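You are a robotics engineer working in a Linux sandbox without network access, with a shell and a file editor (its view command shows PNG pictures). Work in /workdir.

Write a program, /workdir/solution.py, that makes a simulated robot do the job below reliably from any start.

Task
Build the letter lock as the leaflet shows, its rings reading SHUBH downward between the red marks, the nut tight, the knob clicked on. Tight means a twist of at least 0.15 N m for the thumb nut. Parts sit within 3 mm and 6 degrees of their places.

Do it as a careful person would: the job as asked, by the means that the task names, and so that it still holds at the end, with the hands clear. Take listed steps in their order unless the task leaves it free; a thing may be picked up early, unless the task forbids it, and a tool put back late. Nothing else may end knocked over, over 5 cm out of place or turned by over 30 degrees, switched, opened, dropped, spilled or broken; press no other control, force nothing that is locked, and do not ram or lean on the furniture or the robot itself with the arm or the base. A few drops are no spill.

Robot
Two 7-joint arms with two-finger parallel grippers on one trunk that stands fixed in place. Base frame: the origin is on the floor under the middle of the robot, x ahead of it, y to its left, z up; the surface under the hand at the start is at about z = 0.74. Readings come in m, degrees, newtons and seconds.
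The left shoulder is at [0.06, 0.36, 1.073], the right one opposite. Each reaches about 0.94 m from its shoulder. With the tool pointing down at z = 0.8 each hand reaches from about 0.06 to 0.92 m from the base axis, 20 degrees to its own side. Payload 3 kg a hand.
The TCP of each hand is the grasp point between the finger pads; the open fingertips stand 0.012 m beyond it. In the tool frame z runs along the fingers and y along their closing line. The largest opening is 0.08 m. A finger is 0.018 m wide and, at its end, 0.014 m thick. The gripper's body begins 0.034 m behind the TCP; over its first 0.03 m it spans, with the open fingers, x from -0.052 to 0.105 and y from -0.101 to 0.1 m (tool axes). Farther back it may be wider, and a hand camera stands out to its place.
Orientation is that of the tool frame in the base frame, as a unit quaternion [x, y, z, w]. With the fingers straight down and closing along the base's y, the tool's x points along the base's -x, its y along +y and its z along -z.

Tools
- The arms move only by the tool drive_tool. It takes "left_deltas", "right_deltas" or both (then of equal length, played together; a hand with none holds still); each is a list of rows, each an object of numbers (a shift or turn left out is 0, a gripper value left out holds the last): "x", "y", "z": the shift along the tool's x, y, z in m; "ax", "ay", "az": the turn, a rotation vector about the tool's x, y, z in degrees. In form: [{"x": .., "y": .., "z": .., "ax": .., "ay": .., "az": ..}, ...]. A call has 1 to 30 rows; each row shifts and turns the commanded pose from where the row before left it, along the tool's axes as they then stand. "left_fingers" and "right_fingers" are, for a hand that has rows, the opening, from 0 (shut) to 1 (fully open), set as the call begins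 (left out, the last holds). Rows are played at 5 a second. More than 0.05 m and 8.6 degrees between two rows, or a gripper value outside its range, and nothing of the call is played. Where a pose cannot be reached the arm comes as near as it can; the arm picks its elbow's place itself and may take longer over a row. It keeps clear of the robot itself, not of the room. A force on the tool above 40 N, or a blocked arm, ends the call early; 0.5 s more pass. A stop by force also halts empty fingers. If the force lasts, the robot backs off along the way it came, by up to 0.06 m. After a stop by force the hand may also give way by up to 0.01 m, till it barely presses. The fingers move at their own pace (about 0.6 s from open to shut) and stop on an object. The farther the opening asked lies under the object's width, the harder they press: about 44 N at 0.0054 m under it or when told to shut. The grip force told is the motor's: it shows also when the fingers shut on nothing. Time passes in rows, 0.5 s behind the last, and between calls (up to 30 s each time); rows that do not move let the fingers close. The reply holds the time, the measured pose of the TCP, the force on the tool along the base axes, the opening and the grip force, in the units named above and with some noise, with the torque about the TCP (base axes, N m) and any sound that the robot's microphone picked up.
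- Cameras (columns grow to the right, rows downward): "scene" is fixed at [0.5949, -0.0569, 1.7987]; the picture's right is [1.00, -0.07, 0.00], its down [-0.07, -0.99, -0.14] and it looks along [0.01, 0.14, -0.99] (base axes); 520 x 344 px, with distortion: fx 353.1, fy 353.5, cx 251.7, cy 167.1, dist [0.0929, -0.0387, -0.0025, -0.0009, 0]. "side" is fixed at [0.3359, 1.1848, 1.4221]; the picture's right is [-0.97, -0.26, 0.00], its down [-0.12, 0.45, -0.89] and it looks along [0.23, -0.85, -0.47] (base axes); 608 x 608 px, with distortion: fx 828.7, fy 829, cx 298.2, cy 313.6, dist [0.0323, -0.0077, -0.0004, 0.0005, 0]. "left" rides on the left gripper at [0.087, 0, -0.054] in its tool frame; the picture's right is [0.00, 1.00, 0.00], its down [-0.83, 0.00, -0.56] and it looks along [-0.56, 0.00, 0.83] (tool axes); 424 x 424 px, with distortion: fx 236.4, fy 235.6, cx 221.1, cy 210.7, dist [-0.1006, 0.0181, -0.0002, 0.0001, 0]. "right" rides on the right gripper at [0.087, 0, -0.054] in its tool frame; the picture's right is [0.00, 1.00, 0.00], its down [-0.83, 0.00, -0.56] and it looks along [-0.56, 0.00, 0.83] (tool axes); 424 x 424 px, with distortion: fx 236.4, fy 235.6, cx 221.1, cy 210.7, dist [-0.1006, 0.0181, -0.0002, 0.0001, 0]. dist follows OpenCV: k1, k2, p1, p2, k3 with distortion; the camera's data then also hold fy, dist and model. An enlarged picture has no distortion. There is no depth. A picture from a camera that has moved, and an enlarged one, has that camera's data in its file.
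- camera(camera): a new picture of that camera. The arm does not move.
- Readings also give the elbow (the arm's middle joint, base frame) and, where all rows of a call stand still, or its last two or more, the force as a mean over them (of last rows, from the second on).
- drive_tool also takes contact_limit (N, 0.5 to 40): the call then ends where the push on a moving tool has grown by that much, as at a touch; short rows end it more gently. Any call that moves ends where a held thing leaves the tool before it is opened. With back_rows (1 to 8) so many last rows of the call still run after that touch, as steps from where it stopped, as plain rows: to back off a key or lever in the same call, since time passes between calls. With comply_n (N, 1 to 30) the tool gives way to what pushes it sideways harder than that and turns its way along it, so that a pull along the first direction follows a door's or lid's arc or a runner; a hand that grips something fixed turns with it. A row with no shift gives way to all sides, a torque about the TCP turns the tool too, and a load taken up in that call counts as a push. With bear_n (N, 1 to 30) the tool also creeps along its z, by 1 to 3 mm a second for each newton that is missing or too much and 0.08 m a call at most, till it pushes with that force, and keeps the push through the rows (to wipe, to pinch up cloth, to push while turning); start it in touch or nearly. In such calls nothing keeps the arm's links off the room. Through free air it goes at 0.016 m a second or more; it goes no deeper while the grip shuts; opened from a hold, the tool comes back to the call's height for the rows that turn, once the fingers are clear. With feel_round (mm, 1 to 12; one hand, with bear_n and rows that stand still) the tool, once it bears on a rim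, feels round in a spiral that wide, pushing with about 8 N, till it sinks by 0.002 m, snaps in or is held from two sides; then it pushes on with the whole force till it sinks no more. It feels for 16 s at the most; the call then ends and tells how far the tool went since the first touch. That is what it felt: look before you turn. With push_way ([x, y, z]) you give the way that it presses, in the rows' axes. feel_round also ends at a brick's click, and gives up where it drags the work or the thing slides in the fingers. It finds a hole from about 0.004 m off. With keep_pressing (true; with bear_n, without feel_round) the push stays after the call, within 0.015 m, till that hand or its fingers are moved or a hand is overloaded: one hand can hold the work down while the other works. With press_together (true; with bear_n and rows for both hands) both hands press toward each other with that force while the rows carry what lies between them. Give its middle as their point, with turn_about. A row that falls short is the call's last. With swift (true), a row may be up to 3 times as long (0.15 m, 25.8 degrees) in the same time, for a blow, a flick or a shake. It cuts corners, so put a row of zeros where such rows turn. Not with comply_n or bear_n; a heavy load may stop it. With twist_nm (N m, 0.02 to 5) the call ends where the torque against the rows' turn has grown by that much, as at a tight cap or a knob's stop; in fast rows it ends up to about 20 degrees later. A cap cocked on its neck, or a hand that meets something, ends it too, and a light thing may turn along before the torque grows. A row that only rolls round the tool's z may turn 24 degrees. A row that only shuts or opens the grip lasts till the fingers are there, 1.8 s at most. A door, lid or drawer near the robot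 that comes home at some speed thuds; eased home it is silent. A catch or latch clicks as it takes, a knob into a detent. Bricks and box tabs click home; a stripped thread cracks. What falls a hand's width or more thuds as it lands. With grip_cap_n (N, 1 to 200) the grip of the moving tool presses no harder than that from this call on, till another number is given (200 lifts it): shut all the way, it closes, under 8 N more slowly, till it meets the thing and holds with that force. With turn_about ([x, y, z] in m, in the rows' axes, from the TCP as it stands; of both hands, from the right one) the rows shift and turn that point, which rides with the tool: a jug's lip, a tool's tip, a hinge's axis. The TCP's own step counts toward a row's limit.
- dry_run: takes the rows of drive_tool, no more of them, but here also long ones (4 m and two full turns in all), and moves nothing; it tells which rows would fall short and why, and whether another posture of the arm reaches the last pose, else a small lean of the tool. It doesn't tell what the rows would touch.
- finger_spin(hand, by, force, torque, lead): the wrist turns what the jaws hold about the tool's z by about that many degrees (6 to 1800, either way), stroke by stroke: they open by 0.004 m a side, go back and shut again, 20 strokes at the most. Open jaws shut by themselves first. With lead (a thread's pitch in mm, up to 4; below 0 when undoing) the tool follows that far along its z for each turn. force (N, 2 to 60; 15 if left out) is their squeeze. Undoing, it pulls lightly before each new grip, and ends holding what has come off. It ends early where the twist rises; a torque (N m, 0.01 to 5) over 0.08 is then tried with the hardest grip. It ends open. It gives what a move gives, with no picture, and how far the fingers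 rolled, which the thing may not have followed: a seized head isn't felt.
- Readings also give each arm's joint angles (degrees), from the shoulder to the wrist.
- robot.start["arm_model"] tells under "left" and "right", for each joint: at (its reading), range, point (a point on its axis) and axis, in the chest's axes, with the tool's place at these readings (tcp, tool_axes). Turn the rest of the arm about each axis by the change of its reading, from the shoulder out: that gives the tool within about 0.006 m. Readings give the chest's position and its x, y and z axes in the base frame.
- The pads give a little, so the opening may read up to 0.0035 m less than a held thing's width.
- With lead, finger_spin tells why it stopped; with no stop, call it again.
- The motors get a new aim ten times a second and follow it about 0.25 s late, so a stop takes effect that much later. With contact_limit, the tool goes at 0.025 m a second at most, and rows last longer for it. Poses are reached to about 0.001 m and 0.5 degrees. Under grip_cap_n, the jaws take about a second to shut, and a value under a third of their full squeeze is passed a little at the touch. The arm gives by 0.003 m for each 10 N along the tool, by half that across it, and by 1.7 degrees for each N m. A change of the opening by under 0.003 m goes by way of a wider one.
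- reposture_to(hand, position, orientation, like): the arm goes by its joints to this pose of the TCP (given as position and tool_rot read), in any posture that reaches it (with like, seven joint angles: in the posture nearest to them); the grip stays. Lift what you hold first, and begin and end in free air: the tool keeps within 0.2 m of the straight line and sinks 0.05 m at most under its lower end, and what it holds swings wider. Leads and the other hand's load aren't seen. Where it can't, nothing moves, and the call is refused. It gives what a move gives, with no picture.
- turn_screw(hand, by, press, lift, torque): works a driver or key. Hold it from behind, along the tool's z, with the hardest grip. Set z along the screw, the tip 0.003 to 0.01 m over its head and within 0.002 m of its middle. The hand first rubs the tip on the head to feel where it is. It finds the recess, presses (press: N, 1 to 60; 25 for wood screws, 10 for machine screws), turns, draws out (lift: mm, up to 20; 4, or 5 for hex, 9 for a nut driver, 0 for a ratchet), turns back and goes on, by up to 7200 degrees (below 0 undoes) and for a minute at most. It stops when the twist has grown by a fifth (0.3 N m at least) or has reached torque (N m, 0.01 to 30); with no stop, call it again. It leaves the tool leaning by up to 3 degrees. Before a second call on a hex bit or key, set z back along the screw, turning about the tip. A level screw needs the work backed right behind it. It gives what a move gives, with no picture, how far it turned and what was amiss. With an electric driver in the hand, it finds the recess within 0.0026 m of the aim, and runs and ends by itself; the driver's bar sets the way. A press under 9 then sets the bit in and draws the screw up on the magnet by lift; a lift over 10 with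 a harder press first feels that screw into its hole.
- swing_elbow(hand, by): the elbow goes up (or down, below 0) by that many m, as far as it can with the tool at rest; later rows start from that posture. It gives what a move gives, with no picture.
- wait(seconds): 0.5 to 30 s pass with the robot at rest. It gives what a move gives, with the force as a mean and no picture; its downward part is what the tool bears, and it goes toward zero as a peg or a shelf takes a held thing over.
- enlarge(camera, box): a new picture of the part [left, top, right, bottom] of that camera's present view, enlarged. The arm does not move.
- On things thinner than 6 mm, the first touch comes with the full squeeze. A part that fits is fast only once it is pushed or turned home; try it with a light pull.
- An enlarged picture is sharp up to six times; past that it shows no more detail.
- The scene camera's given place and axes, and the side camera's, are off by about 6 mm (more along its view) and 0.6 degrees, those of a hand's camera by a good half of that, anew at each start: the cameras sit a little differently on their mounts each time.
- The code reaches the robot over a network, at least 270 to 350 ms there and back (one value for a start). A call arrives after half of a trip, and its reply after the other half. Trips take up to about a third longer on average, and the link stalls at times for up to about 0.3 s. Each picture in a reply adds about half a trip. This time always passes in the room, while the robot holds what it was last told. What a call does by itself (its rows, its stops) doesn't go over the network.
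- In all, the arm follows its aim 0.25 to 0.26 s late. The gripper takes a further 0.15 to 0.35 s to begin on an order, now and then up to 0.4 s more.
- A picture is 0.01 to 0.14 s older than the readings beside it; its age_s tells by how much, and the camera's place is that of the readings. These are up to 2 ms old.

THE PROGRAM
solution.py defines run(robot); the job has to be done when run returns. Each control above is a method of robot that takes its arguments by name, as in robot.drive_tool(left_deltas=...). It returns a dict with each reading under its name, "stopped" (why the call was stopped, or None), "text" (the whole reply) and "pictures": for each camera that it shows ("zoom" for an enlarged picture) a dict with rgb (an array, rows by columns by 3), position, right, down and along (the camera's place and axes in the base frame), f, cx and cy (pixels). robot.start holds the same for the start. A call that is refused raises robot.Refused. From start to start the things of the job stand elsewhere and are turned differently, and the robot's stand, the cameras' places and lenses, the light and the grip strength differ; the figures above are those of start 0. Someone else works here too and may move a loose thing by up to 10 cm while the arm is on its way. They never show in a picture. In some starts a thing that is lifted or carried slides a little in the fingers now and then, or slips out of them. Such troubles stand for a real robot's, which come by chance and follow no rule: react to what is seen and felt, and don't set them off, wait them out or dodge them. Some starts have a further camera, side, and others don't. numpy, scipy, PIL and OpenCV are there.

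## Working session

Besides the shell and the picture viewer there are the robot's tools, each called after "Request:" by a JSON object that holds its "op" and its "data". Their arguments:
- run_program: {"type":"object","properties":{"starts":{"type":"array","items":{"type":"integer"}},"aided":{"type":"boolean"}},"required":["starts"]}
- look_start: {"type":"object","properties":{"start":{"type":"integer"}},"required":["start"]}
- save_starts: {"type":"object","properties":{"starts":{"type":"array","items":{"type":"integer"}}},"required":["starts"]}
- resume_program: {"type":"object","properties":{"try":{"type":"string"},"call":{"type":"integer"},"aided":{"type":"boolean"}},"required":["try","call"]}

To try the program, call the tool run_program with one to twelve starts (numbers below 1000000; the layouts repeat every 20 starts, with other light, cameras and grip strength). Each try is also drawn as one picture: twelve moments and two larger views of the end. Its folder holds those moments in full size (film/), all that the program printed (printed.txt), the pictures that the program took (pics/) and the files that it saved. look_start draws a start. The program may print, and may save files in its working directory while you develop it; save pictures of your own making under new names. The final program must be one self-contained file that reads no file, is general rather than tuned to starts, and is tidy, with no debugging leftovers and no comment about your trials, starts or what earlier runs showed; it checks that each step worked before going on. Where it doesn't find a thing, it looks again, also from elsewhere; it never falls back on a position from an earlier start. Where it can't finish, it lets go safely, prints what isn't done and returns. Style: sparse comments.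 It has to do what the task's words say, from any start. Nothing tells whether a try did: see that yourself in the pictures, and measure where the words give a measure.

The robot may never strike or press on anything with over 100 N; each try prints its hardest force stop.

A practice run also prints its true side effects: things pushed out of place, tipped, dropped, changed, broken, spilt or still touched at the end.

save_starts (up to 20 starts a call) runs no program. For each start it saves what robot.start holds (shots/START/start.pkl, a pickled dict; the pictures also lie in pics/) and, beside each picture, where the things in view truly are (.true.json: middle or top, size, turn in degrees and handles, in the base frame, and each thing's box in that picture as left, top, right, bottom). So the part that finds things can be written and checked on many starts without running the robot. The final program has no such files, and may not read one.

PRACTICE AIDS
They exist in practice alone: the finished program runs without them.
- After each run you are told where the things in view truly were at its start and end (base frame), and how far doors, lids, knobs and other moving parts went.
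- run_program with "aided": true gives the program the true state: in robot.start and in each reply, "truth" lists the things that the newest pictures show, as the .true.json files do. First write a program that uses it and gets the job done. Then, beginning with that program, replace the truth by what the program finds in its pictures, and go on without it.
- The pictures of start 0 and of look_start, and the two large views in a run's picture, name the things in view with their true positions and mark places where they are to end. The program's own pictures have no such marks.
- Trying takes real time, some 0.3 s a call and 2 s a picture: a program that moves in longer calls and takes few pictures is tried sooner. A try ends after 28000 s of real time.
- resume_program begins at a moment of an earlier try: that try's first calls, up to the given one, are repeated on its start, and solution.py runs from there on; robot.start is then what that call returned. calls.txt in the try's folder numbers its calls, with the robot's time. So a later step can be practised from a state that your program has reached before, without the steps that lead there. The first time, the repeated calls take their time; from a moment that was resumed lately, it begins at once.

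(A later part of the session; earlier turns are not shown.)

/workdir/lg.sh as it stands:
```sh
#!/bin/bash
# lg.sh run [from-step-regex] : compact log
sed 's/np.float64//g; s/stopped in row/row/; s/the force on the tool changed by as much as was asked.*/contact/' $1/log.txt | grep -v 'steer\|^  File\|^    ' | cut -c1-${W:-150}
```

Request:
{"op": "run_program", "data": {"starts": [0,19,3,2,8,10], "aided": true}}

```text
start 0: the program ran to its end; ended at 2569 s after 786 calls; force stops 0; side effects: none; picture: runs/014_start0/film.png
truly, at the start (base frame, m): steel hub middle [0.564, 0.2, 0.764], turned 131.0 degrees; letter ring middle [0.574, -0.037, 0.763], turned -20.0 degrees; steel hub middle [0.574, 0.281, 0.764], turned -90.0 degrees; letter ring middle [0.574, -0.115, 0.763], turned 110.0 degrees; steel hub middle [0.574, 0.349, 0.764], turned -90.0 degrees; letter ring middle [0.574, -0.193, 0.763], turned -130.0 degrees; steel hub middle [0.629, 0.236, 0.764], turned -122.0 degrees; letter ring middle [0.649, -0.076, 0.763], turned 40.0 degrees; steel hub middle [0.637, 0.306, 0.764], turned 150.0 degrees; letter ring middle [0.649, -0.154, 0.763], turned -70.0 degrees; copper spacer middle [0.464, 0.38, 0.744], turned 6.0 degrees; shackle bar middle [0.734, -0.052, 0.811], turned -90.0 degrees; end plate middle [0.734, 0.25, 0.771], turned -90.0 degrees; thumb nut middle [0.717, -0.112, 0.767], turned 77.0 degrees; bar knob middle [0.734, -0.192, 0.771], turned -90.0 degrees; lock spindle middle [0.629, 0.095, 0.812], turned -90.0 degrees
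truly, at the end (base frame, m): steel hub middle [0.629, 0.113, 0.778], turned 127.0 degrees; letter ring middle [0.63, 0.112, 0.791], turned 67.0 degrees; steel hub middle [0.629, 0.113, 0.791], turned -89.0 degrees; letter ring middle [0.63, 0.113, 0.779], turned -111.0 degrees; steel hub middle [0.629, 0.113, 0.803], turned -89.0 degrees; letter ring middle [0.63, 0.112, 0.804], turned 161.0 degrees; steel hub middle [0.629, 0.113, 0.816], turned -96.0 degrees; letter ring middle [0.629, 0.113, 0.816], turned -109.0 degrees; steel hub middle [0.629, 0.113, 0.828], turned 62.0 degrees; letter ring middle [0.629, 0.112, 0.829], turned -20.0 degrees; copper spacer middle [0.629, 0.113, 0.838], turned 44.0 degrees; shackle bar middle [0.629, 0.067, 0.813], turned -88.0 degrees; end plate middle [0.629, 0.095, 0.846], turned -91.0 degrees; thumb nut middle [0.629, 0.113, 0.859], turned 45.0 degrees; bar knob middle [0.629, 0.067, 0.864], turned -90.0 degrees
hub: the hub stopped 30 mm over its seat
nut: the nut does not get tight
786 2569.1

start 19: the program ran to its end; ended at 1890 s after 688 calls; force stops 0; side effects: none; picture: runs/014_start19/film.png
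truly, at the start (base frame, m): steel hub middle [0.674, 0.013, 0.764], turned -90.0 degrees; letter ring middle [0.674, -0.237, 0.763], turned -20.0 degrees; steel hub middle [0.663, 0.089, 0.764], turned -6.0 degrees; letter ring middle [0.674, -0.315, 0.763], turned 110.0 degrees; steel hub middle [0.673, 0.165, 0.764], turned -28.0 degrees; letter ring middle [0.674, -0.393, 0.763], turned -130.0 degrees; steel hub middle [0.744, 0.047, 0.764], turned -90.0 degrees; letter ring middle [0.749, -0.276, 0.763], turned 40.0 degrees; steel hub middle [0.744, 0.115, 0.764], turned -90.0 degrees; letter ring middle [0.749, -0.354, 0.763], turned -70.0 degrees; copper spacer middle [0.567, 0.125, 0.744], turned -80.0 degrees; shackle bar middle [0.834, -0.252, 0.811], turned -90.0 degrees; end plate middle [0.834, 0.05, 0.771], turned -90.0 degrees; thumb nut middle [0.834, -0.327, 0.767], turned -90.0 degrees; bar knob middle [0.834, -0.392, 0.771], turned -90.0 degrees; lock spindle middle [0.729, -0.105, 0.812], turned -90.0 degrees
truly, at the end (base frame, m): steel hub middle [0.729, -0.087, 0.778], turned -99.0 degrees; letter ring middle [0.729, -0.086, 0.779], turned -113.0 degrees; steel hub middle [0.729, -0.086, 0.803], turned -12.0 degrees; letter ring middle [0.729, -0.087, 0.791], turned 66.0 degrees; steel hub middle [0.729, -0.087, 0.791], turned -60.0 degrees; letter ring middle [0.73, -0.086, 0.829], turned -23.0 degrees; steel hub middle [0.729, -0.086, 0.816], turned -115.0 degrees; letter ring middle [0.729, -0.086, 0.804], turned 157.0 degrees; steel hub middle [0.73, -0.086, 0.828], turned -126.0 degrees; letter ring middle [0.729, -0.086, 0.816], turned -114.0 degrees; copper spacer middle [0.729, -0.087, 0.838], turned 167.0 degrees; shackle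 bar middle [0.728, -0.132, 0.813], turned -65.0 degrees; end plate middle [0.729, -0.104, 0.846], turned -92.0 degrees; thumb nut middle [0.729, -0.086, 0.859], turned -117.0 degrees; bar knob middle [0.728, -0.132, 0.864], turned 83.0 degrees
knob: the knob met something on its way down
688 1889.5

start 3: the program ran to its end; ended at 2035 s after 785 calls; force stops 0; side effects: lock board is still touched; picture: runs/014_start3/film.png
truly, at the start (base frame, m): steel hub middle [0.574, 0.113, 0.764], turned -90.0 degrees; letter ring middle [0.574, -0.137, 0.763], turned -20.0 degrees; steel hub middle [0.557, 0.175, 0.764], turned 154.0 degrees; letter ring middle [0.56, -0.213, 0.763], turned -50.0 degrees; steel hub middle [0.574, 0.249, 0.764], turned -90.0 degrees; letter ring middle [0.574, -0.293, 0.763], turned -130.0 degrees; steel hub middle [0.644, 0.147, 0.764], turned -90.0 degrees; letter ring middle [0.649, -0.176, 0.763], turned 40.0 degrees; steel hub middle [0.638, 0.195, 0.764], turned 96.0 degrees; letter ring middle [0.649, -0.254, 0.763], turned -70.0 degrees; copper spacer middle [0.572, 0.003, 0.762], turned -44.0 degrees; shackle bar middle [0.734, -0.152, 0.811], turned -90.0 degrees; end plate middle [0.734, 0.15, 0.771], turned -90.0 degrees; thumb nut middle [0.734, -0.227, 0.767], turned -90.0 degrees; bar knob middle [0.734, -0.292, 0.771], turned -90.0 degrees; lock spindle middle [0.629, -0.005, 0.812], turned -90.0 degrees
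truly, at the end (base frame, m): steel hub middle [0.629, 0.013, 0.778], turned -92.0 degrees; letter ring middle [0.629, 0.012, 0.779], turned -111.0 degrees; steel hub middle [0.629, 0.013, 0.791], turned 163.0 degrees; letter ring middle [0.629, 0.013, 0.791], turned 67.0 degrees; steel hub middle [0.629, 0.013, 0.803], turned -89.0 degrees; letter ring middle [0.629, 0.013, 0.803], turned 157.0 degrees; steel hub middle [0.629, 0.013, 0.828], turned -87.0 degrees; letter ring middle [0.63, 0.013, 0.816], turned -113.0 degrees; steel hub middle [0.629, 0.013, 0.815], turned 94.0 degrees; letter ring middle [0.629, 0.012, 0.828], turned -24.0 degrees; copper spacer middle [0.629, 0.013, 0.838], turned -70.0 degrees; shackle bar middle [0.629, -0.032, 0.813], turned -89.0 degrees; end plate middle [0.629, -0.005, 0.846], turned -91.0 degrees; thumb nut middle [0.739, -0.232, 0.767], turned -94.0 degrees; bar knob middle [0.734, -0.292, 0.771], turned -90.0 degrees; red felt board middle [0.649, -0.002, 0.755], turned -90.0 degrees
ring B: the ring is no longer where it was seen
nut: the right arm was stopped: stopped in row 1 (right hand): the held thing left the tool; the commanded pose is now the measured one
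nut: the fingers met something on their way to the nut
nut: the fingers met something on their way to the nut
nut: the fingers met something on their way to the nut
nut: the fingers met something on their way to the nut
nut: the fingers met something on their way to the nut
nut: the fingers met something on their way to the nut
nut: the fingers met something on their way to the nut
nut: the fingers met something on their way to the nut
nut: the fingers met something on their way to the nut
nut: reposture_to was refused: it found no way there; nothing moved
nut: the fingers met something on their way to the nut
Trouble('the nut could not be fitted')
785 2034.4

start 2: the program ran to its end; ended at 1592 s after 581 calls; force stops 0; side effects: none; picture: runs/014_start2/film.png
truly, at the start (base frame, m): steel hub middle [0.574, 0.163, 0.764], turned -90.0 degrees; letter ring middle [0.574, -0.087, 0.763], turned -20.0 degrees; steel hub middle [0.567, 0.225, 0.764], turned -2.0 degrees; letter ring middle [0.574, -0.165, 0.763], turned 110.0 degrees; steel hub middle [0.578, 0.284, 0.764], turned 11.0 degrees; letter ring middle [0.574, -0.243, 0.763], turned -130.0 degrees; steel hub middle [0.643, 0.21, 0.764], turned -27.0 degrees; letter ring middle [0.649, -0.126, 0.763], turned 40.0 degrees; steel hub middle [0.644, 0.265, 0.764], turned -90.0 degrees; letter ring middle [0.649, -0.204, 0.763], turned -70.0 degrees; copper spacer middle [0.772, 0.178, 0.762], turned 4.0 degrees; shackle bar middle [0.734, -0.102, 0.811], turned -90.0 degrees; end plate middle [0.734, 0.2, 0.771], turned -90.0 degrees; thumb nut middle [0.717, -0.173, 0.767], turned -11.0 degrees; bar knob middle [0.734, -0.242, 0.771], turned -90.0 degrees; lock spindle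 middle [0.629, 0.045, 0.812], turned -90.0 degrees
truly, at the end (base frame, m): steel hub middle [0.629, 0.062, 0.778], turned -93.0 degrees; letter ring middle [0.629, 0.062, 0.779], turned -111.0 degrees; steel hub middle [0.628, 0.063, 0.791], turned -2.0 degrees; letter ring middle [0.629, 0.064, 0.791], turned 68.0 degrees; steel hub middle [0.628, 0.063, 0.803], turned 16.0 degrees; letter ring middle [0.628, 0.062, 0.804], turned 158.0 degrees; steel hub middle [0.628, 0.063, 0.816], turned -27.0 degrees; letter ring middle [0.628, 0.063, 0.816], turned -112.0 degrees; steel hub middle [0.629, 0.063, 0.828], turned -92.0 degrees; letter ring middle [0.629, 0.063, 0.829], turned -21.0 degrees; copper spacer middle [0.628, 0.063, 0.838], turned 4.0 degrees; shackle bar middle [0.629, 0.017, 0.813], turned -88.0 degrees; end plate middle [0.629, 0.045, 0.846], turned -90.0 degrees; thumb nut middle [0.629, 0.063, 0.859], turned -34.0 degrees; bar knob middle [0.629, 0.017, 0.864], turned -90.0 degrees
581 1591.8

start 8: the program ran to its end; ended at 2259 s after 733 calls; force stops 0; side effects: none; picture: runs/014_start8/film.png
truly, at the start (base frame, m): steel hub middle [0.674, 0.213, 0.764], turned -90.0 degrees; letter ring middle [0.674, -0.037, 0.763], turned -20.0 degrees; steel hub middle [0.674, 0.281, 0.764], turned -90.0 degrees; letter ring middle [0.674, -0.115, 0.763], turned 110.0 degrees; steel hub middle [0.685, 0.348, 0.764], turned 167.0 degrees; letter ring middle [0.674, -0.193, 0.763], turned -130.0 degrees; steel hub middle [0.744, 0.247, 0.764], turned -90.0 degrees; letter ring middle [0.749, -0.076, 0.763], turned 40.0 degrees; steel hub middle [0.744, 0.315, 0.764], turned -90.0 degrees; letter ring middle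 [0.749, -0.154, 0.763], turned -70.0 degrees; copper spacer middle [0.861, 0.309, 0.762], turned 79.0 degrees; shackle bar middle [0.834, -0.052, 0.811], turned -90.0 degrees; end plate middle [0.834, 0.25, 0.771], turned -90.0 degrees; thumb nut middle [0.834, -0.127, 0.767], turned -90.0 degrees; bar knob middle [0.834, -0.192, 0.771], turned -90.0 degrees; lock spindle middle [0.729, 0.095, 0.812], turned -90.0 degrees
truly, at the end (base frame, m): steel hub middle [0.729, 0.113, 0.791], turned -86.0 degrees; letter ring middle [0.729, 0.113, 0.779], turned -111.0 degrees; steel hub middle [0.73, 0.113, 0.778], turned -88.0 degrees; letter ring middle [0.729, 0.113, 0.791], turned 69.0 degrees; steel hub middle [0.729, 0.113, 0.828], turned 166.0 degrees; letter ring middle [0.729, 0.113, 0.804], turned 159.0 degrees; steel hub middle [0.729, 0.114, 0.816], turned -89.0 degrees; letter ring middle [0.73, 0.113, 0.816], turned -110.0 degrees; steel hub middle [0.729, 0.114, 0.803], turned -96.0 degrees; letter ring middle [0.73, 0.113, 0.829], turned -23.0 degrees; copper spacer middle [0.729, 0.113, 0.838], turned 87.0 degrees; shackle bar middle [0.729, 0.068, 0.813], turned 14.0 degrees; end plate middle [0.729, 0.095, 0.846], turned -91.0 degrees; thumb nut middle [0.729, 0.113, 0.859], turned -120.0 degrees; bar knob middle [0.729, 0.068, 0.864], turned -70.0 degrees
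ring H: the left arm was stopped: stopped in row 4 (left hand): the held thing left the tool; the commanded pose is now the measured one
ring B: the right arm was stopped: stopped in row 6 (right hand): the held thing left the tool; the commanded pose is now the measured one
ring U: the left arm was stopped: stopped in row 9 (left hand): the held thing left the tool; the commanded pose is now the measured one
ring U: the left arm was stopped: stopped in row 4 (left hand): the held thing left the tool; the commanded pose is now the measured one
nut: the nut does not get tight
733 2258.6

start 10: the program ran to its end; ended at 1562 s after 583 calls; force stops 0; side effects: none; picture: runs/014_start10/film.png
truly, at the start (base frame, m): steel hub middle [0.562, 0.149, 0.764], turned 106.0 degrees; letter ring middle [0.556, -0.069, 0.763], turned 122.0 degrees; steel hub middle [0.574, 0.231, 0.764], turned -90.0 degrees; letter ring middle [0.569, -0.156, 0.763], turned 0.0 degrees; steel hub middle [0.574, 0.299, 0.764], turned -90.0 degrees; letter ring middle [0.574, -0.243, 0.763], turned -130.0 degrees; steel hub middle [0.644, 0.179, 0.764], turned -21.0 degrees; letter ring middle [0.649, -0.126, 0.763], turned 40.0 degrees; steel hub middle [0.644, 0.265, 0.764], turned -90.0 degrees; letter ring middle [0.649, -0.204, 0.763], turned -70.0 degrees; copper spacer middle [0.72, 0.033, 0.762], turned -132.0 degrees; shackle bar middle [0.734, -0.102, 0.811], turned -90.0 degrees; end plate middle [0.734, 0.2, 0.771], turned -90.0 degrees; thumb nut middle [0.734, -0.177, 0.767], turned -90.0 degrees; bar knob middle [0.734, -0.242, 0.771], turned -90.0 degrees; lock spindle middle [0.629, 0.045, 0.812], turned -90.0 degrees
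truly, at the end (base frame, m): steel hub middle [0.629, 0.063, 0.778], turned 105.0 degrees; letter ring middle [0.629, 0.063, 0.779], turned -114.0 degrees; steel hub middle [0.629, 0.063, 0.791], turned -92.0 degrees; letter ring middle [0.629, 0.062, 0.791], turned 67.0 degrees; steel hub middle [0.629, 0.063, 0.803], turned -91.0 degrees; letter ring middle [0.629, 0.062, 0.804], turned 157.0 degrees; steel hub middle [0.629, 0.063, 0.816], turned -9.0 degrees; letter ring middle [0.629, 0.063, 0.816], turned -111.0 degrees; steel hub middle [0.629, 0.063, 0.828], turned -89.0 degrees; letter ring middle [0.629, 0.063, 0.829], turned -23.0 degrees; copper spacer middle [0.629, 0.063, 0.838], turned -135.0 degrees; shackle bar middle [0.628, 0.017, 0.813], turned -92.0 degrees; end plate middle [0.629, 0.045, 0.846], turned -91.0 degrees; thumb nut middle [0.629, 0.063, 0.859], turned 62.0 degrees; bar knob middle [0.628, 0.018, 0.864], turned -76.0 degrees
583 1562.1
```

```bash
cd /workdir && W=170 ./lg.sh runs/014_start3 | sed -n '/step 13/,$p' | head -120
```

```text
 556 1275.1 == step 13 nut call 556
 561 1291.3 examine nut [ 733.7 -226.5  758.4] 1.00 tilt 0.00
 564 1296.7 pick nut right 50.00 0 [ 0.3 -0.7 -0. ] 0.93 cost 4.13
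 569 1307.6 grip 29.10 38.6 [ 0.8  0.  -0.3]
   [572 drive_tool] row 1 (right hand): the held thing left the tool; the commanded pose is now the measured one 
 572 1312.5 TROUBLE the right arm was stopped: row 1 (right hand): the held thing left the tool; the commanded pose is now the measured one
 576 1318.9 seated [ 0.  -0.5 -3.2] 0.22
 578 1323.2 seated [ 1.4  0.3 -3.7] 0.29
 584 1354.2 astray nut 1.47 [ 737.3 -232.5  760.9] tilt 179.60 0.84 False
 587 1367.8 pick nut right 96.79 180 [ 0.7  0.2 -0.3] 0.84 cost 2.10
   [590 drive_tool] row 6 (right hand): contact
 590 1374.7 TROUBLE the fingers met something on their way to the nut
 593 1381.4 seated [-0.1 -0.3 -2.8] 0.22
 595 1385.6 seated [ 1.3 -0.1 -3.7] 0.27
 601 1415.3 astray nut 1.07 [ 737.2 -232.2  760.7] tilt 179.53 0.88 False
 604 1429.1 pick nut right 30.76 180 [ 0.1 -0.8  0.3] 0.91 cost 2.10
   [608 drive_tool] row 4 (right hand): contact
 608 1437.3 TROUBLE the fingers met something on their way to the nut
 611 1442.5 seated [-0.5  0.4 -2.9] 0.22
 613 1446.8 seated [ 1.4 -0.3 -3.2] 0.26
 619 1475.3 astray nut 1.06 [ 737.1 -232.5  761. ] tilt 179.51 0.90 False
 622 1490.3 pick nut right 143.15 180 [ 0.   1.  -0.4] 0.85 cost 2.58
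   [626 drive_tool] row 4 (right hand): contact
 626 1498.3 TROUBLE the fingers met something on their way to the nut
 629 1507.2 seated [ 0.1 -0.6 -3.1] 0.23
 631 1511.5 seated [ 1.4  0.  -3.6] 0.29
 637 1540.4 astray nut 1.06 [ 737.1 -232.2  761. ] tilt 179.44 0.91 False
 640 1553.3 pick nut right 65.79 180 [ 0.5 -0.4 -0.3] 0.89 cost 4.92
   [644 drive_tool] row 3 (right hand): contact
 644 1561.3 TROUBLE the fingers met something on their way to the nut
 647 1566.9 seated [-0.6  0.5 -2.7] 0.23
 649 1571.1 seated [ 1.1  0.8 -4.1] 0.28
 655 1600.0 astray nut 1.03 [ 737.1 -232.4  760.9] tilt 179.39 0.90 False
 658 1616.0 pick nut right 173.56 180 [-0.4  0.9 -0.2] 0.77 cost 6.03
   [661 drive_tool] row 7 (right hand): contact
 661 1623.1 TROUBLE the fingers met something on their way to the nut
 665 1633.9 seated [-1.   1.  -3.1] 0.22
 667 1638.1 seated [ 1.5 -0.4 -3.2] 0.26
 673 1666.7 astray nut 1.04 [ 737.  -232.3  761.2] tilt 179.53 0.81 False
 676 1682.8 pick nut right -64.10 180 [-0.2 -0.5 -0.3] 0.86 cost 7.34
   [680 drive_tool] row 3 (right hand): contact
 680 1690.9 TROUBLE the fingers met something on their way to the nut
 683 1697.1 seated [ 0.2 -2.3 -2.2] 0.22
 685 1701.3 seated [ 1.5 -0.4 -3.1] 0.27
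 691 1728.8 astray nut 1.05 [ 737.1 -232.3  761. ] tilt 179.55 0.90 False
 694 1743.5 pick nut right 28.28 180 [ 0.4 -0.6 -0.1] 0.87 cost 8.31
   [698 drive_tool] row 4 (right hand): contact
 698 1751.8 TROUBLE the fingers met something on their way to the nut
 701 1757.0 seated [-0.5  0.4 -2.9] 0.22
 703 1761.3 seated [ 1.5  0.1 -3.4] 0.28
 709 1790.8 astray nut 1.04 [ 737.1 -232.2  761.1] tilt 179.78 0.89 False
 712 1803.2 pick nut right 72.58 180 [ 0.6 -0.4 -0.1] 0.83 cost 10.05
   [716 drive_tool] row 3 (right hand): contact
 716 1811.5 TROUBLE the fingers met something on their way to the nut
 719 1817.7 seated [ 0.1 -0.5 -2.8] 0.23
 721 1822.0 seated [ 1.3 -0.3 -3.1] 0.27
 728 1852.0 astray nut 1.04 [ 737.3 -232.4  760.8] tilt 179.67 0.85 False
 731 1868.5 pick nut right -34.97 180 [-0.1 -0.6 -0.1] 0.85 cost 10.15
   [735 drive_tool] row 5 (right hand): contact
 735 1877.0 TROUBLE the fingers met something on their way to the nut
 738 1882.1 seated [ 0.1 -0.5 -2.9] 0.22
 740 1886.4 seated [ 1.2 -0.1 -2.9] 0.26
 747 1918.8 astray nut 1.05 [ 737.2 -232.3  761. ] tilt 179.54 0.87 False
 750 1932.6 pick nut right 28.13 180 [ 0.1 -0.8  0.1] 0.91 cost 12.88
 755 1943.3 grip 28.80 39.1 [-2.  -1.6  6.5]
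 760 1952.8 TROUBLE reposture_to was refused: it found no way there; nothing moved
   [765 drive_tool] row 13 (right hand): contact
 765 1967.8 put [ 737.3 -233.   770. ] 179.54 [0.7 0.5 0.1]
 770 1976.8 seated [-0.7  0.7 -2.9] 0.22
 772 1981.1 seated [ 1.3 -0.2 -3.6] 0.28
 779 2012.7 astray nut 1.04 [ 738.6 -232.1  760.9] tilt 179.58 0.80 False
 782 2027.7 pick nut right 25.18 180 [ 0.5 -0.5  0.2] 0.90 cost 12.88
   [785 drive_tool] row 6 (right hand): contact
 785 2034.4 TROUBLE the fingers met something on their way to the nut
 785 2034.4 Traceback (most recent call last):
<run_path>.Trouble: the nut could not be fitted
```

```bash
cd /workdir && W=170 ./lg.sh runs/014_start0 | grep -n 'TROUBLE\|==\|swing\|side\|mark\|SLID\|astray\|base\|cal\|put\|map' | head -80; W=170 ./lg.sh runs/014_start0 | sed -n '/step 13/,$p' | head -90
```

```text
1:  23   51.4 map hu82 hu81 hu79 hu79 hu72 ri83 ri77 ri77 ri64 ri57
2:  37   83.5 cal right [6.  2.1 0.3] [ 0.7 -0.3  0.3] [ 574.9 -193.2  758.6] 0.63
3:  50  110.9 cal left [1.1 3.3 2.4] [ 0.4  0.3 -0.2] [564.3 199.7 758.4] 0.68
4:  50  110.9 map ba67 hu82 hu79 hu79 hu78 hu72 kn47 nu86 pl87 pl70 ri82 ri77 ri75 ri65 ri58 sp56
5:  55  138.6 base [629.5 113.1 764. ] -89.92 0.61 0.59
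6:  55  138.6 == step 0 hub call 55
10:  71  172.4 hold [ 1.  -0.1  0. ] 0.83 20.20 TRUE fwd -0.4 side -0.3 up -0.0 tilt 0
15:  90  215.0 == step 1 ring H call 90
20: 108  265.9 hold [ 0.9 -0.5  0. ] 0.82 43.00 TRUE fwd -0.2 side -0.1 up -0.2 tilt 1
27: 122  302.3 == step 2 hub call 122
31: 139  342.9 hold [-0.7  0.2  0. ] 0.98 20.20 TRUE fwd 0.3 side 0.6 up -0.1 tilt 0
36: 158  383.1 == step 3 ring B call 158
41: 176  431.6 hold [-0.6 -0.7  0. ] 0.74 42.30 TRUE fwd -0.5 side 0.3 up -0.9 tilt 0
48: 189  462.7 == step 4 hub call 189
52: 205  497.3 hold [-0.8  0.2  0. ] 0.91 20.00 TRUE fwd 0.6 side 0.1 up -0.3 tilt 0
57: 223  535.3 == step 5 ring U call 223
62: 242  576.3 hold [0.9 0.9 0. ] 0.71 43.30 TRUE fwd 0.9 side -0.1 up -0.2 tilt 0
69: 256  610.4 == step 6 hub call 256
73: 273  650.3 hold [1.6 0.2 0. ] 0.83 20.10 TRUE fwd -0.5 side 0.1 up -0.8 tilt 1
78: 291  688.5 == step 7 ring H call 291
83: 311  745.2 hold [ 0.4 -0.8  0. ] 0.87 42.80 TRUE fwd 0.3 side 0.1 up -1.0 tilt 0
90: 324  775.6 == step 8 hub call 324
94: 340  807.7 hold [ 0.3 -0.8  0. ] 0.85 20.50 TRUE fwd 0.4 side 0.5 up -0.3 tilt 1
120: 371  869.7 TROUBLE the hub stopped 30 mm over its seat
122: 376  888.5 put [548.6 205.7 758.4] 0.00 [ 0.2  0.4 -0.2]
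128: 399  933.9 hold [ 0.9 -1.   0. ] 0.84 20.50 TRUE fwd 0.7 side 0.1 up -0.6 tilt 0
133: 416  970.2 == step 9 ring S call 416
138: 433 1010.2 hold [ 1.1 -1.5  0. ] 0.60 42.00 TRUE fwd 1.4 side 0.2 up -0.4 tilt 0
139: 433 1010.2 SLID [ 0.8 -1.2 -0.6] [-0.3 -0.4  0. ] 0.84
146: 446 1039.1 == step 10 spacer call 446
147: 470 1093.1 map ba65 kn51 nu86 pl87 sp58
148: 478 1159.6 astray spacer 1.03 [ 624.9 -509.4  731.4] tilt 72.64 0.49 False
149: 482 1172.0 astray spacer 1.00 [ 664.1 -493.   781.1] tilt 109.14 0.44 False
150: 486 1184.9 astray spacer 0.91 [812.1 -70.3 757.6] tilt 80.59 0.31 False
151: 490 1198.0 astray spacer 0.91 [490.9 -12.9 751.3] tilt 92.53 0.47 False
152: 495 1211.5 astray spacer 0.89 [ 490.1 -141.1  748.9] tilt 85.47 0.39 False
153: 500 1228.6 astray spacer 0.88 [590.   80.3 797.5] tilt 83.26 0.49 False
154: 505 1243.2 astray spacer 0.85 [ 490.9 -116.   751.3] tilt 93.59 0.37 False
155: 509 1256.8 astray spacer 0.85 [ 807.1 -233.   764.5] tilt 86.51 0.37 False
156: 549 1347.3 map ba62 kn54 nu85 pl86 sp63
157: 554 1379.6 side 43.38 60.74
161: 566 1410.4 swing left [ 16.  24.   0. 119.  83.  95. -53.] [ 15.  24.   2. 119.  83.  94. -53.] 1.15
162: 568 1416.0 swing right [  6.  10.   0. 140.  95.  87.  20.] [  5.  10.   1. 140.  95.  87.  20.] 1.11
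164: 576 1437.2 swing left [-15. -30.   0. 151.   0.  58. -16.] [-15. -30.  -1. 151.  -0.  58. -15.] 0.57
165: 578 1443.1 swing right [-16. -30.   0. 151.   0.  58. -16.] [-15. -30.  -0. 151.  -0.  58. -15.] 0.65
167: 583 1460.5 put [548.6 205.7 758.4] 0.00 [-0.1  0.2 -1.2]
170: 595 1490.6 side 53.00 28.30
174: 607 1512.9 hold [-0.4 -0.7  0. ] 0.90 24.60 TRUE fwd 0.7 side 0.5 up -0.3 tilt 0
179: 624 1544.2 == step 11 bar call 624
183: 641 1586.3 hold [1.3 0.3 0. ] 0.61 12.30 TRUE fwd 1.3 side 0.4 up -1.1 tilt 0
187: 654 1618.2 == step 12 plate call 654
188: 659 1634.4 mark 3.84 1.21
192: 671 1657.9 hold [-0.7  0.8  0. ] 0.84 27.60 TRUE fwd 1.3 side 0.8 up -0.3 tilt 0
200: 693 1699.2 == step 13 nut call 693
204: 710 1737.0 hold [0.1 0.  0. ] 0.96 29.20 TRUE fwd 0.6 side -0.3 up -0.4 tilt 0
222: 728 2176.4 TROUBLE the nut does not get tight
238: 752 2494.7 == step 14 knob call 752
242: 769 2533.2 hold [ 0.2 -0.4  0. ] 0.83 15.50 TRUE fwd 0.9 side 0.1 up 0.3 tilt 0
252: 784 2561.7 == step 15 end call 784
 693 1699.2 == step 13 nut call 693
 698 1715.0 examine nut [ 718.2 -111.9  758.4] 1.02 tilt 0.00
 701 1719.6 pick nut right 35.00 0 [ 0.4  0.7 -0.2] 0.88 cost 4.52
 706 1730.2 grip 29.20 44.0 [ 0.7 -0.7 -0.4]
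 710 1737.0 hold [0.1 0.  0. ] 0.96 29.20 TRUE fwd 0.6 side -0.3 up -0.4 tilt 0
 710 1737.0 tip [0.7 1.8 0. ] 0.58
   [716 drive_tool] row 5 (right hand): contact
 716 1747.3 lower [-0.1 -0.2  0. ] [-0.1 -1.5 -0.9]
 717 1777.7 spin [629.2 113.8 871.7] 45.60 360.00 4 None
 718 1809.5 spin [629.5 113.9 870.1] 45.60 360.00 4 None
 719 1841.4 spin [628.7 113.5 868.5] 45.60 360.00 4 None
 720 1873.0 spin [629.  113.8 867.2] 45.60 360.00 4 None
 721 1904.8 spin [629.8 113.9 865.6] 45.60 360.00 4 None
 722 1936.6 spin [629.3 113.9 864.5] 45.60 360.00 4 None
   [723 finger_spin] the twist at the wrist rose to the torque asked for 
 723 1968.3 spin [629.8 113.6 864. ] 46.60 193.00 4 None
 724 2017.6 spin [629.3 113.5 864.1] 45.60 360.00 5 None
   [725 finger_spin] the twist at the wrist rose to the torque asked for 
 725 2047.1 spin [629.  113.9 863.4] 44.60 154.00 4 None
 726 2085.3 spin [629.6 112.8 863. ] 46.60 360.00 4 None
 727 2124.4 spin [629.5 113.5 863.1] 45.50 360.00 5 None
 728 2176.4 spin [629.6 113.7 863.2] 45.90 360.00 5 None
 728 2176.4 TROUBLE the nut does not get tight
 731 2181.9 seated [ 0.3 -0.3 -0.6] 1.00
 735 2194.5 pick nut left -34.92 0 [-0.5 -2.1  0. ] 0.88 cost 3.73
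 740 2205.2 grip 28.70 44.4 [-0.9  1.6  3.2]
 741 2229.9 spin [629.  114.2 865.4] 45.50 360.00 3 None
 742 2266.4 spin [629.3 113.9 865.8] 45.30 360.00 3 None
 743 2316.6 spin [629.1 113.1 866. ] 45.30 360.00 5 None
 744 2354.7 spin [629.1 112.7 866.4] 45.70 360.00 5 None
   [745 finger_spin] the twist at the wrist rose to the torque asked for 
 745 2392.3 spin [629.4 112.6 866.6] 44.50 146.00 5 None
 746 2430.2 spin [629.5 113.  866.7] 44.30 360.00 5 None
   [747 finger_spin] the twist at the wrist rose to the torque asked for 
 747 2473.8 spin [629.3 112.9 867.9] 46.00 227.00 5 None
   [748 finger_spin] the twist at the wrist rose to the torque asked for 
 748 2487.4 spin [629.1 113.  868. ] 43.00 2.00 2 None
 752 2494.7 seated [-0.9 -2.3 -0.2] 0.91
 752 2494.7 == step 14 knob call 752
 757 2509.5 examine knob [ 735.5 -192.2  757.3] 1.07 tilt 0.00
 760 2515.8 pick knob right 65.00 0 [-0.4  1.3 -1.1] 1.06 cost 4.43
 765 2526.4 grip 15.50 43.9 [ 0.5 -0.1  0.4]
 769 2533.2 hold [ 0.2 -0.4  0. ] 0.83 15.50 TRUE fwd 0.9 side 0.1 up 0.3 tilt 0
 769 2533.2 tip [-1.2 -1.   0. ] 0.55
   [776 drive_tool] row 16 (right hand): contact
 776 2547.7 lower [-0.2  0.1 -1.5] [-0.1 -0.7 -0.1]
   [777 drive_tool] row 12 (right hand): contact
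 777 2551.0 click [629.2  67.9 867.3] snap
   [778 drive_tool] row 6 (right hand): contact
 778 2553.1 pull [629.2  67.9 867.4] True None
   [779 drive_tool] row 3 (right hand): contact
 784 2561.7 seated [ 0.4 -0.3 -0.2] 1.17
 784 2561.7 == step 15 end call 784
```

```bash
cd /workdir && for r in runs/014_*; do echo $r $(ls -l --time-style=full-iso $r | awk '{print $7}' | sort | sed -n '2p;$p' | cut -c1-8 | tr '\n' ' ') $(ls $r/pics | grep -c png); done; ls runs/014_start3 | head -20; head -c 600 runs/014_start3/calls.txt; nproc; uptime
```

```text
runs/014_start0 00:00:00 06:54:38 163
runs/014_start10 00:00:00 06:02:04 103
runs/014_start19 00:00:00 06:03:38 128
runs/014_start2 00:00:00 05:55:54 107
runs/014_start3 00:00:00 05:56:51 171
runs/014_start8 00:00:00 06:18:57 140
calls.txt
film
film.png
fit_0066.pkl
fit_0066_000.jpg
fit_0078.pkl
fit_0078_001.jpg
fit_0098.pkl
fit_0098_002.jpg
fit_0105.pkl
fit_0105_003.jpg
fit_0117.pkl
fit_0117_004.jpg
fit_0130.pkl
fit_0130_005.jpg
fit_0143.pkl
fit_0143_006.jpg
fit_0143_007.jpg
fit_0156.pkl
fit_0156_008.jpg
1 2.1 s drive_tool
2 3.4 s drive_tool
3 6.4 s drive_tool
4 10.1 s drive_tool
5 11.5 s drive_tool
6 11.8 s enlarge
7 15.9 s drive_tool
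8 17.1 s drive_tool
9 17.5 s enlarge
10 20.3 s drive_tool
11 20.6 s enlarge
12 24.1 s drive_tool
13 24.4 s enlarge
14 27.2 s drive_tool
15 27.6 s enlarge
16 34.3 s drive_tool
17 34.6 s enlarge
18 40.2 s drive_tool
19 45.3 s drive_tool
20 45.7 s enlarge
21 49.4 s drive_tool
22 49.8 s enlarge
23 53.1 s drive_tool
24 53.4 s enlarge
25 57.0 s drive_tool
26 57.4 s enlarge
27 68.0 s drive_tool
28 68.5 s enlarge
29 71.1 s drive_tool
30 71.4 s enlarge
31 76.3 s drive_to2
 06:55:19 up  6:32,  0 users,  load average: 0.10, 0.03, 0.01
```

```bash
cd /workdir && for s in 19 8 2 10; do echo "--- $s"; grep -h 'spin\|TROUBLE\|HEARD\| side \|mark\|swing\|astray\|SLID' runs/014_start$s/log.txt | grep -v 'hold\|steer' | sed 's/the twist at the wrist rose to the torque asked for/TWIST/' | cut -c1-130; done
```

```text
--- 19
 428 1035.6 side 24.60 58.72
 443 1084.0 swing right [  18.   24.    0.  133.  114.  102. -128.] [  16.   24.    2.  133.  114.  101. -128.] 0.53
 445 1089.3 swing left [ 12.  -3.   0. 140.  84.  68. -14.] [  9.  -3.   3. 140.  84.  67. -14.] 1.56
 453 1112.0 swing right [-16. -30.   0. 151.   0.  58. -16.] [-15. -30.  -0. 151.  -0.  58. -16.] 0.79
 455 1117.2 swing left [-15. -30.   0. 151.  -0.  58. -16.] [-16. -30.  -0. 151.  -0.  59. -16.] 1.02
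 470 1153.8 side 53.35 30.27
 517 1254.5 SLID [-0.8  0.3 -3.1] [ 0.3 -0.  -0. ] 0.78
 536 1305.6 mark 3.65 1.20
 561 1366.2 mark 3.60 1.20
 614 1498.7 spin [728.8 -85.7 872.1] 45.60 360.00 3 None
 615 1528.5 spin [728.8 -86.3 870.9] 45.60 360.00 3 None
 616 1558.6 spin [729.  -86.3 869.6] 45.60 360.00 3 None
 617 1588.4 spin [728.7 -85.3 868.5] 45.60 360.00 3 None
 618 1618.2 spin [728.9 -86.5 867.3] 45.30 360.00 3 None
 619 1648.1 spin [729.  -86.4 866.4] 45.30 360.00 3 None
   [620 finger_spin] TWIST 
 620 1694.2 spin [729.2 -86.8 866.7] 45.40 194.00 5 None
   [621 finger_spin] TWIST 
 621 1730.3 spin [729.5 -86.8 866.7] 44.20 174.00 5 None
 642 1777.1 SLID [ 1.9 -4.8  1.1] [-2.4 -1.7 -0. ] 0.56
 644 1780.7 TROUBLE the knob met something on its way down
   [679 drive_tool] stopped in row 19 (right hand): the force on the tool changed by as much as was asked; the commanded pose now 
--- 8
 107  258.5 TROUBLE the left arm was stopped: stopped in row 4 (left hand): the held thing left the tool; the commanded pose is no
 121  315.1 astray ring 1.22 [672.5 -37.5 763.4] tilt 0.36 0.92 False
 204  517.9 TROUBLE the right arm was stopped: stopped in row 6 (right hand): the held thing left the tool; the commanded pose is 
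 216  564.5 astray ring 1.21 [ 674.4 -114.3  763.4] tilt 0.41 1.12 False
   [300 drive_tool] stopped in row 9 (left hand): the held thing left the tool; the commanded pose is now the measured one HEARD t
 300  762.3 TROUBLE the left arm was stopped: stopped in row 9 (left hand): the held thing left the tool; the commanded pose is no
 315  815.1 astray ring 1.21 [ 680.1 -182.2  763.7] tilt 0.43 1.05 False
 329  854.0 TROUBLE the left arm was stopped: stopped in row 4 (left hand): the held thing left the tool; the commanded pose is no
 344  912.8 astray ring 1.23 [ 679.6 -182.4  763.5] tilt 0.47 1.05 False
 364  966.7 SLID [ 0.3 -0.4 -4.4] [ 2.6  1.  -0. ] 1.04
 434 1140.0 SLID [-1.1 -1.9 -2.7] [-2.1  1.4  0. ] 0.97
 516 1332.4 side 58.47 16.66
 563 1439.0 SLID [-0.9  4.1 -0.5] [ 1.2 -0.1  0. ] 0.80
 591 1506.2 mark 4.29 1.29
 664 1679.8 SLID [-0.6 -1.4 -0.3] [-1.8  0.7  0. ] 0.79
 671 1718.6 spin [728.8 113.3 874.9] 44.30 360.00 4 None
 672 1749.5 spin [729.3 114.  874. ] 44.30 360.00 4 None
 673 1780.7 spin [729.6 113.8 872.6] 44.50 360.00 4 None
 674 1811.5 spin [729.2 113.4 871.4] 44.50 360.00 4 None
 675 1842.1 spin [729.1 114.3 870.1] 44.50 360.00 4 None
 676 1872.6 spin [728.7 113.4 869.4] 43.30 360.00 4 None
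   [677 finger_spin] TWIST 
 677 1898.3 spin [728.3 113.5 869.4] 44.10 135.00 4 None
 678 1933.7 spin [729.4 113.  869.6] 45.50 360.00 4 None
 679 1968.8 spin [729.5 112.9 871. ] 45.50 360.00 4 None
 680 2003.8 spin [728.8 113.6 871.4] 45.50 360.00 4 None
 681 2037.8 spin [729.5 113.5 871.4] 45.40 360.00 4 None
   [682 finger_spin] TWIST 
 682 2079.8 spin [729.3 113.5 871.2] 45.60 350.00 5 None
 682 2079.8 TROUBLE the nut does not get tight
   [694 finger_spin] TWIST 
 694 2132.3 spin [729.7 114.5 865. ] 45.60 149.00 4 None
   [695 finger_spin] TWIST 
 695 2169.1 spin [729.8 113.3 865.5] 44.20 191.00 5 None
   [724 drive_tool] stopped in row 15 (right hand): the force on the tool changed by as much as was asked; the commanded pose now 
--- 2
 417  979.6 side 60.80 20.13
 484 1133.9 mark 4.66 1.39
 537 1270.7 spin [628.4  63.9 872.8] 45.80 360.00 4 None
 538 1302.4 spin [627.7  63.4 872. ] 45.80 360.00 4 None
 539 1334.4 spin [628.5  63.7 870.3] 45.80 360.00 4 None
 540 1366.1 spin [628.3  63.5 869.4] 45.80 360.00 4 None
 541 1398.1 spin [628.5  63.7 868.1] 45.80 360.00 4 None
 542 1429.8 spin [628.1  63.7 866.3] 45.90 360.00 4 None
   [543 finger_spin] TWIST 
 543 1463.4 spin [628.1  63.3 866.6] 45.90 223.00 4 None
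   [544 finger_spin] TWIST 
 544 1507.3 spin [629.6  63.9 867.9] 45.00 184.00 5 None
   [573 drive_tool] stopped in row 11 (right hand): the force on the tool changed by as much as was asked; the commanded pose now 
--- 10
 398  947.0 side 57.94 23.86
 450 1063.9 SLID [-0.3 -1.3  0.7] [-0.8  0.1 -0. ] 0.87
 469 1111.1 mark 4.00 1.26
 540 1276.7 spin [628.2  62.6 875.4] 45.40 360.00 3 None
 541 1307.5 spin [628.6  62.5 874.1] 45.40 360.00 3 None
 542 1337.7 spin [628.6  63.4 872.4] 44.90 360.00 3 None
 543 1368.0 spin [628.6  62.1 871.2] 44.90 360.00 3 None
 544 1398.3 spin [628.5  63.4 870. ] 44.90 360.00 3 None
 545 1428.8 spin [628.5  63.1 868.6] 44.90 360.00 3 None
   [546 finger_spin] TWIST 
 546 1467.5 spin [629.2  62.3 868.2] 44.80 238.00 4 None
   [547 finger_spin] TWIST 
 547 1481.0 spin [629.2  62.3 868.1] 43.70 2.00 2 None
   [575 drive_tool] stopped in row 12 (right hand): the force on the tool changed by as much as was asked; the commanded pose now 
```

```bash
cd /workdir && sed -n '/step 8 hub/,/TROUBLE/p' runs/014_start0/log.txt | sed 's/stopped in row/row/; s/the force on the tool changed by as much as was asked.*/contact/' | cut -c1-130 | sed -n '9,42p'; echo; sed -n '/step 14 knob/,/step 15/p' runs/014_start19/log.txt | grep -v steer | sed 's/stopped in row/row/; s/the force on the tool changed by as much as was asked.*/contact/' | cut -c1-130; cat montage.py | head -20
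```

```text
 340  807.7 hold [ 0.3 -0.8  0. ] 0.85 20.50 TRUE fwd 0.4 side 0.5 up -0.3 tilt 1
 340  807.7 tip [-0.1 -0.4  0. ] 0.61
 342  811.0   steer 47.40 [-2.5 -1.6 48.5] [1.1 0.9 0.3] [ 1.8  1.1 -0.8] [12. 33.  5. 99. 27. 66. 47.]
 343  812.9   steer 44.40 [-0.8 -1.4 44.4] [-0.2  0.  -1.1] [ 2.3  2.  -0.8] [12. 34.  5. 98. 27. 66. 47.]
 344  814.5   steer 41.40 [ 0.5  1.2 41.7] [ 0.6  0.6 -0.1] [ 2.   1.2 -1. ] [12. 34.  5. 98. 27. 66. 46.]
 345  816.8   steer 38.40 [-0.7 -1.1 38.8] [ 0.3  0.4 -0.4] [ 2.5  1.9 -1.3] [12. 34.  5. 98. 27. 65. 46.]
 346  819.1   steer 35.40 [-0.2 -0.2 35.2] [ 0.1 -0.1  0.2] [ 2.6  2.  -1.1] [12. 35.  5. 98. 27. 65. 46.]
 347  821.1   steer 32.40 [-0.1 -0.4 33. ] [ 0.8 -0.3 -0.5] [ 2.7  2.3 -1.5] [12. 35.  5. 98. 27. 65. 46.]
   [348 drive_tool] row 9 (left hand): contact
 348  823.8 lower [ 1.4  1.2 29.4] [-2.3 -1.   0.8]
   [350 drive_tool] row 8 (left hand): contact
 350  827.7 lower [ 2.5  1.9 29.8] [-1.9 -1.5  0.1]
   [352 drive_tool] row 7 (left hand): contact
 352  831.5 lower [ 2.2  2.2 29.9] [-1.6 -1.  -0.5]
   [354 drive_tool] row 9 (left hand): contact
 354  835.6 lower [ 1.8  1.7 29.4] [-1.4 -2.1 -0.2]
   [356 drive_tool] row 8 (left hand): contact
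 356  839.6 lower [ 3.3  2.1 29.9] [-2.1 -0.7  0.3]
   [358 drive_tool] row 8 (left hand): contact
 358  843.4 lower [ 3.   2.4 29.9] [-1.6 -1.4  0. ]
   [360 drive_tool] row 9 (left hand): contact
 360  848.1 lower [ 3.2  3.7 30.1] [-1.6 -1.9  1. ]
   [362 drive_tool] row 9 (left hand): contact
 362  852.5 lower [ 1.7  2.8 29.6] [-1.3 -1.7  0.9]
   [364 drive_tool] row 6 (left hand): contact
 364  856.0 lower [ 1.6  2.4 29.6] [-1.1 -1.5  0.1]
   [366 drive_tool] row 8 (left hand): contact
 366  860.1 lower [ 2.2  1.6 29.5] [-2.  -1.8  1.3]
   [368 drive_tool] row 8 (left hand): contact
 368  863.9 lower [ 2.6  1.3 29.4] [-1.  -1.6  0.3]
   [370 drive_tool] row 8 (left hand): contact
 370  868.2 lower [ 4.   2.1 30.1] [-2.2 -1.2 -0.6]
 371  869.7 TROUBLE the hub stopped 30 mm over its seat

 625 1736.2 == step 14 knob call 625
 629 1748.0 examine knob [ 833.6 -391.3  757.9] 1.04 tilt 0.00
 633 1759.3 pick knob right 125.00 40 [-0.2 -0.1 -0.1] 1.23 cost 4.92
 638 1769.9 grip 15.80 27.8 [-0.4  1.   0. ]
 642 1777.1 hold [-0.7 -1.2  0. ] 0.30 15.20 TRUE fwd 0.7 side -0.1 up -8.4 tilt 2
 642 1777.1 SLID [ 1.9 -4.8  1.1] [-2.4 -1.7 -0. ] 0.56
 642 1777.1 tip [ 0.2 -1.3  0. ] 0.44
   [644 drive_tool] row 3 (right hand): contact
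 644 1780.7 TROUBLE the knob met something on its way down
   [649 drive_tool] row 9 (right hand): contact
 649 1805.0 put [ 644.6 -191.8  758.2] 0.00 [ 0.3 -0.2  9.5]
 654 1815.7 seated [-0.8  3.4 -4.8] 0.19
 656 1820.0 seated [ 0.5 -0.1  2. ] 0.14
 660 1828.0 examine knob [ 644.6 -196.4  757.7] 1.06 tilt 0.00
 663 1836.4 pick knob right -65.00 30 [ 0.1 -0.2 -0.6] 1.13 cost 4.20
 668 1847.1 grip 16.20 28.3 [0.3 0.1 0.5]
 672 1853.1 hold [-0.4  0.3  0. ] 0.95 16.10 TRUE fwd 0.3 side 0.1 up -0.9 tilt 0
 672 1853.1 tip [ 0.5 -1.1  0. ] 0.41
   [679 drive_tool] row 19 (right hand): contact
 679 1869.3 lower [-0.1 -0.5 -2.4] [-0.4 -0.4 -1. ]
   [680 drive_tool] row 14 (right hand): contact
 680 1872.9 click [ 728.4 -132.1  869.5] None
   [681 drive_tool] row 5 (right hand): contact
 681 1874.7 pull [ 727.8 -131.9  869.5] True None
   [682 drive_tool] row 3 (right hand): contact
 687 1884.8 seated [-0.2  0.1  0.2] 1.10
 687 1884.8 == step 15 end call 687
import sys,cv2,numpy as np
def montage(files,out,cols,scale=1.0,labels=None):
    ims=[cv2.imread(f) if isinstance(f,str) else f for f in files]
    ims=[cv2.resize(i,None,fx=scale,fy=scale,interpolation=cv2.INTER_CUBIC if scale>1 else cv2.INTER_AREA) for i in ims]
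    h=max(i.shape[0] for i in ims);w=max(i.shape[1] for i in ims)
    rows=(len(ims)+cols-1)//cols
    M=np.zeros((rows*h,cols*w,3),np.uint8)
    for k,i in enumerate(ims):
        r,c=divmod(k,cols)
        M[r*h:r*h+i.shape[0],c*w:c*w+i.shape[1]]=i
        if labels: cv2.putText(M,str(labels[k]),(c*w+3,r*h+14),0,0.5,(0,255,0),1)
    cv2.imwrite(out,M)
if __name__=='__main__':
    montage(sys.argv[4:],sys.argv[1],int(sys.argv[2]),float(sys.argv[3]))
```

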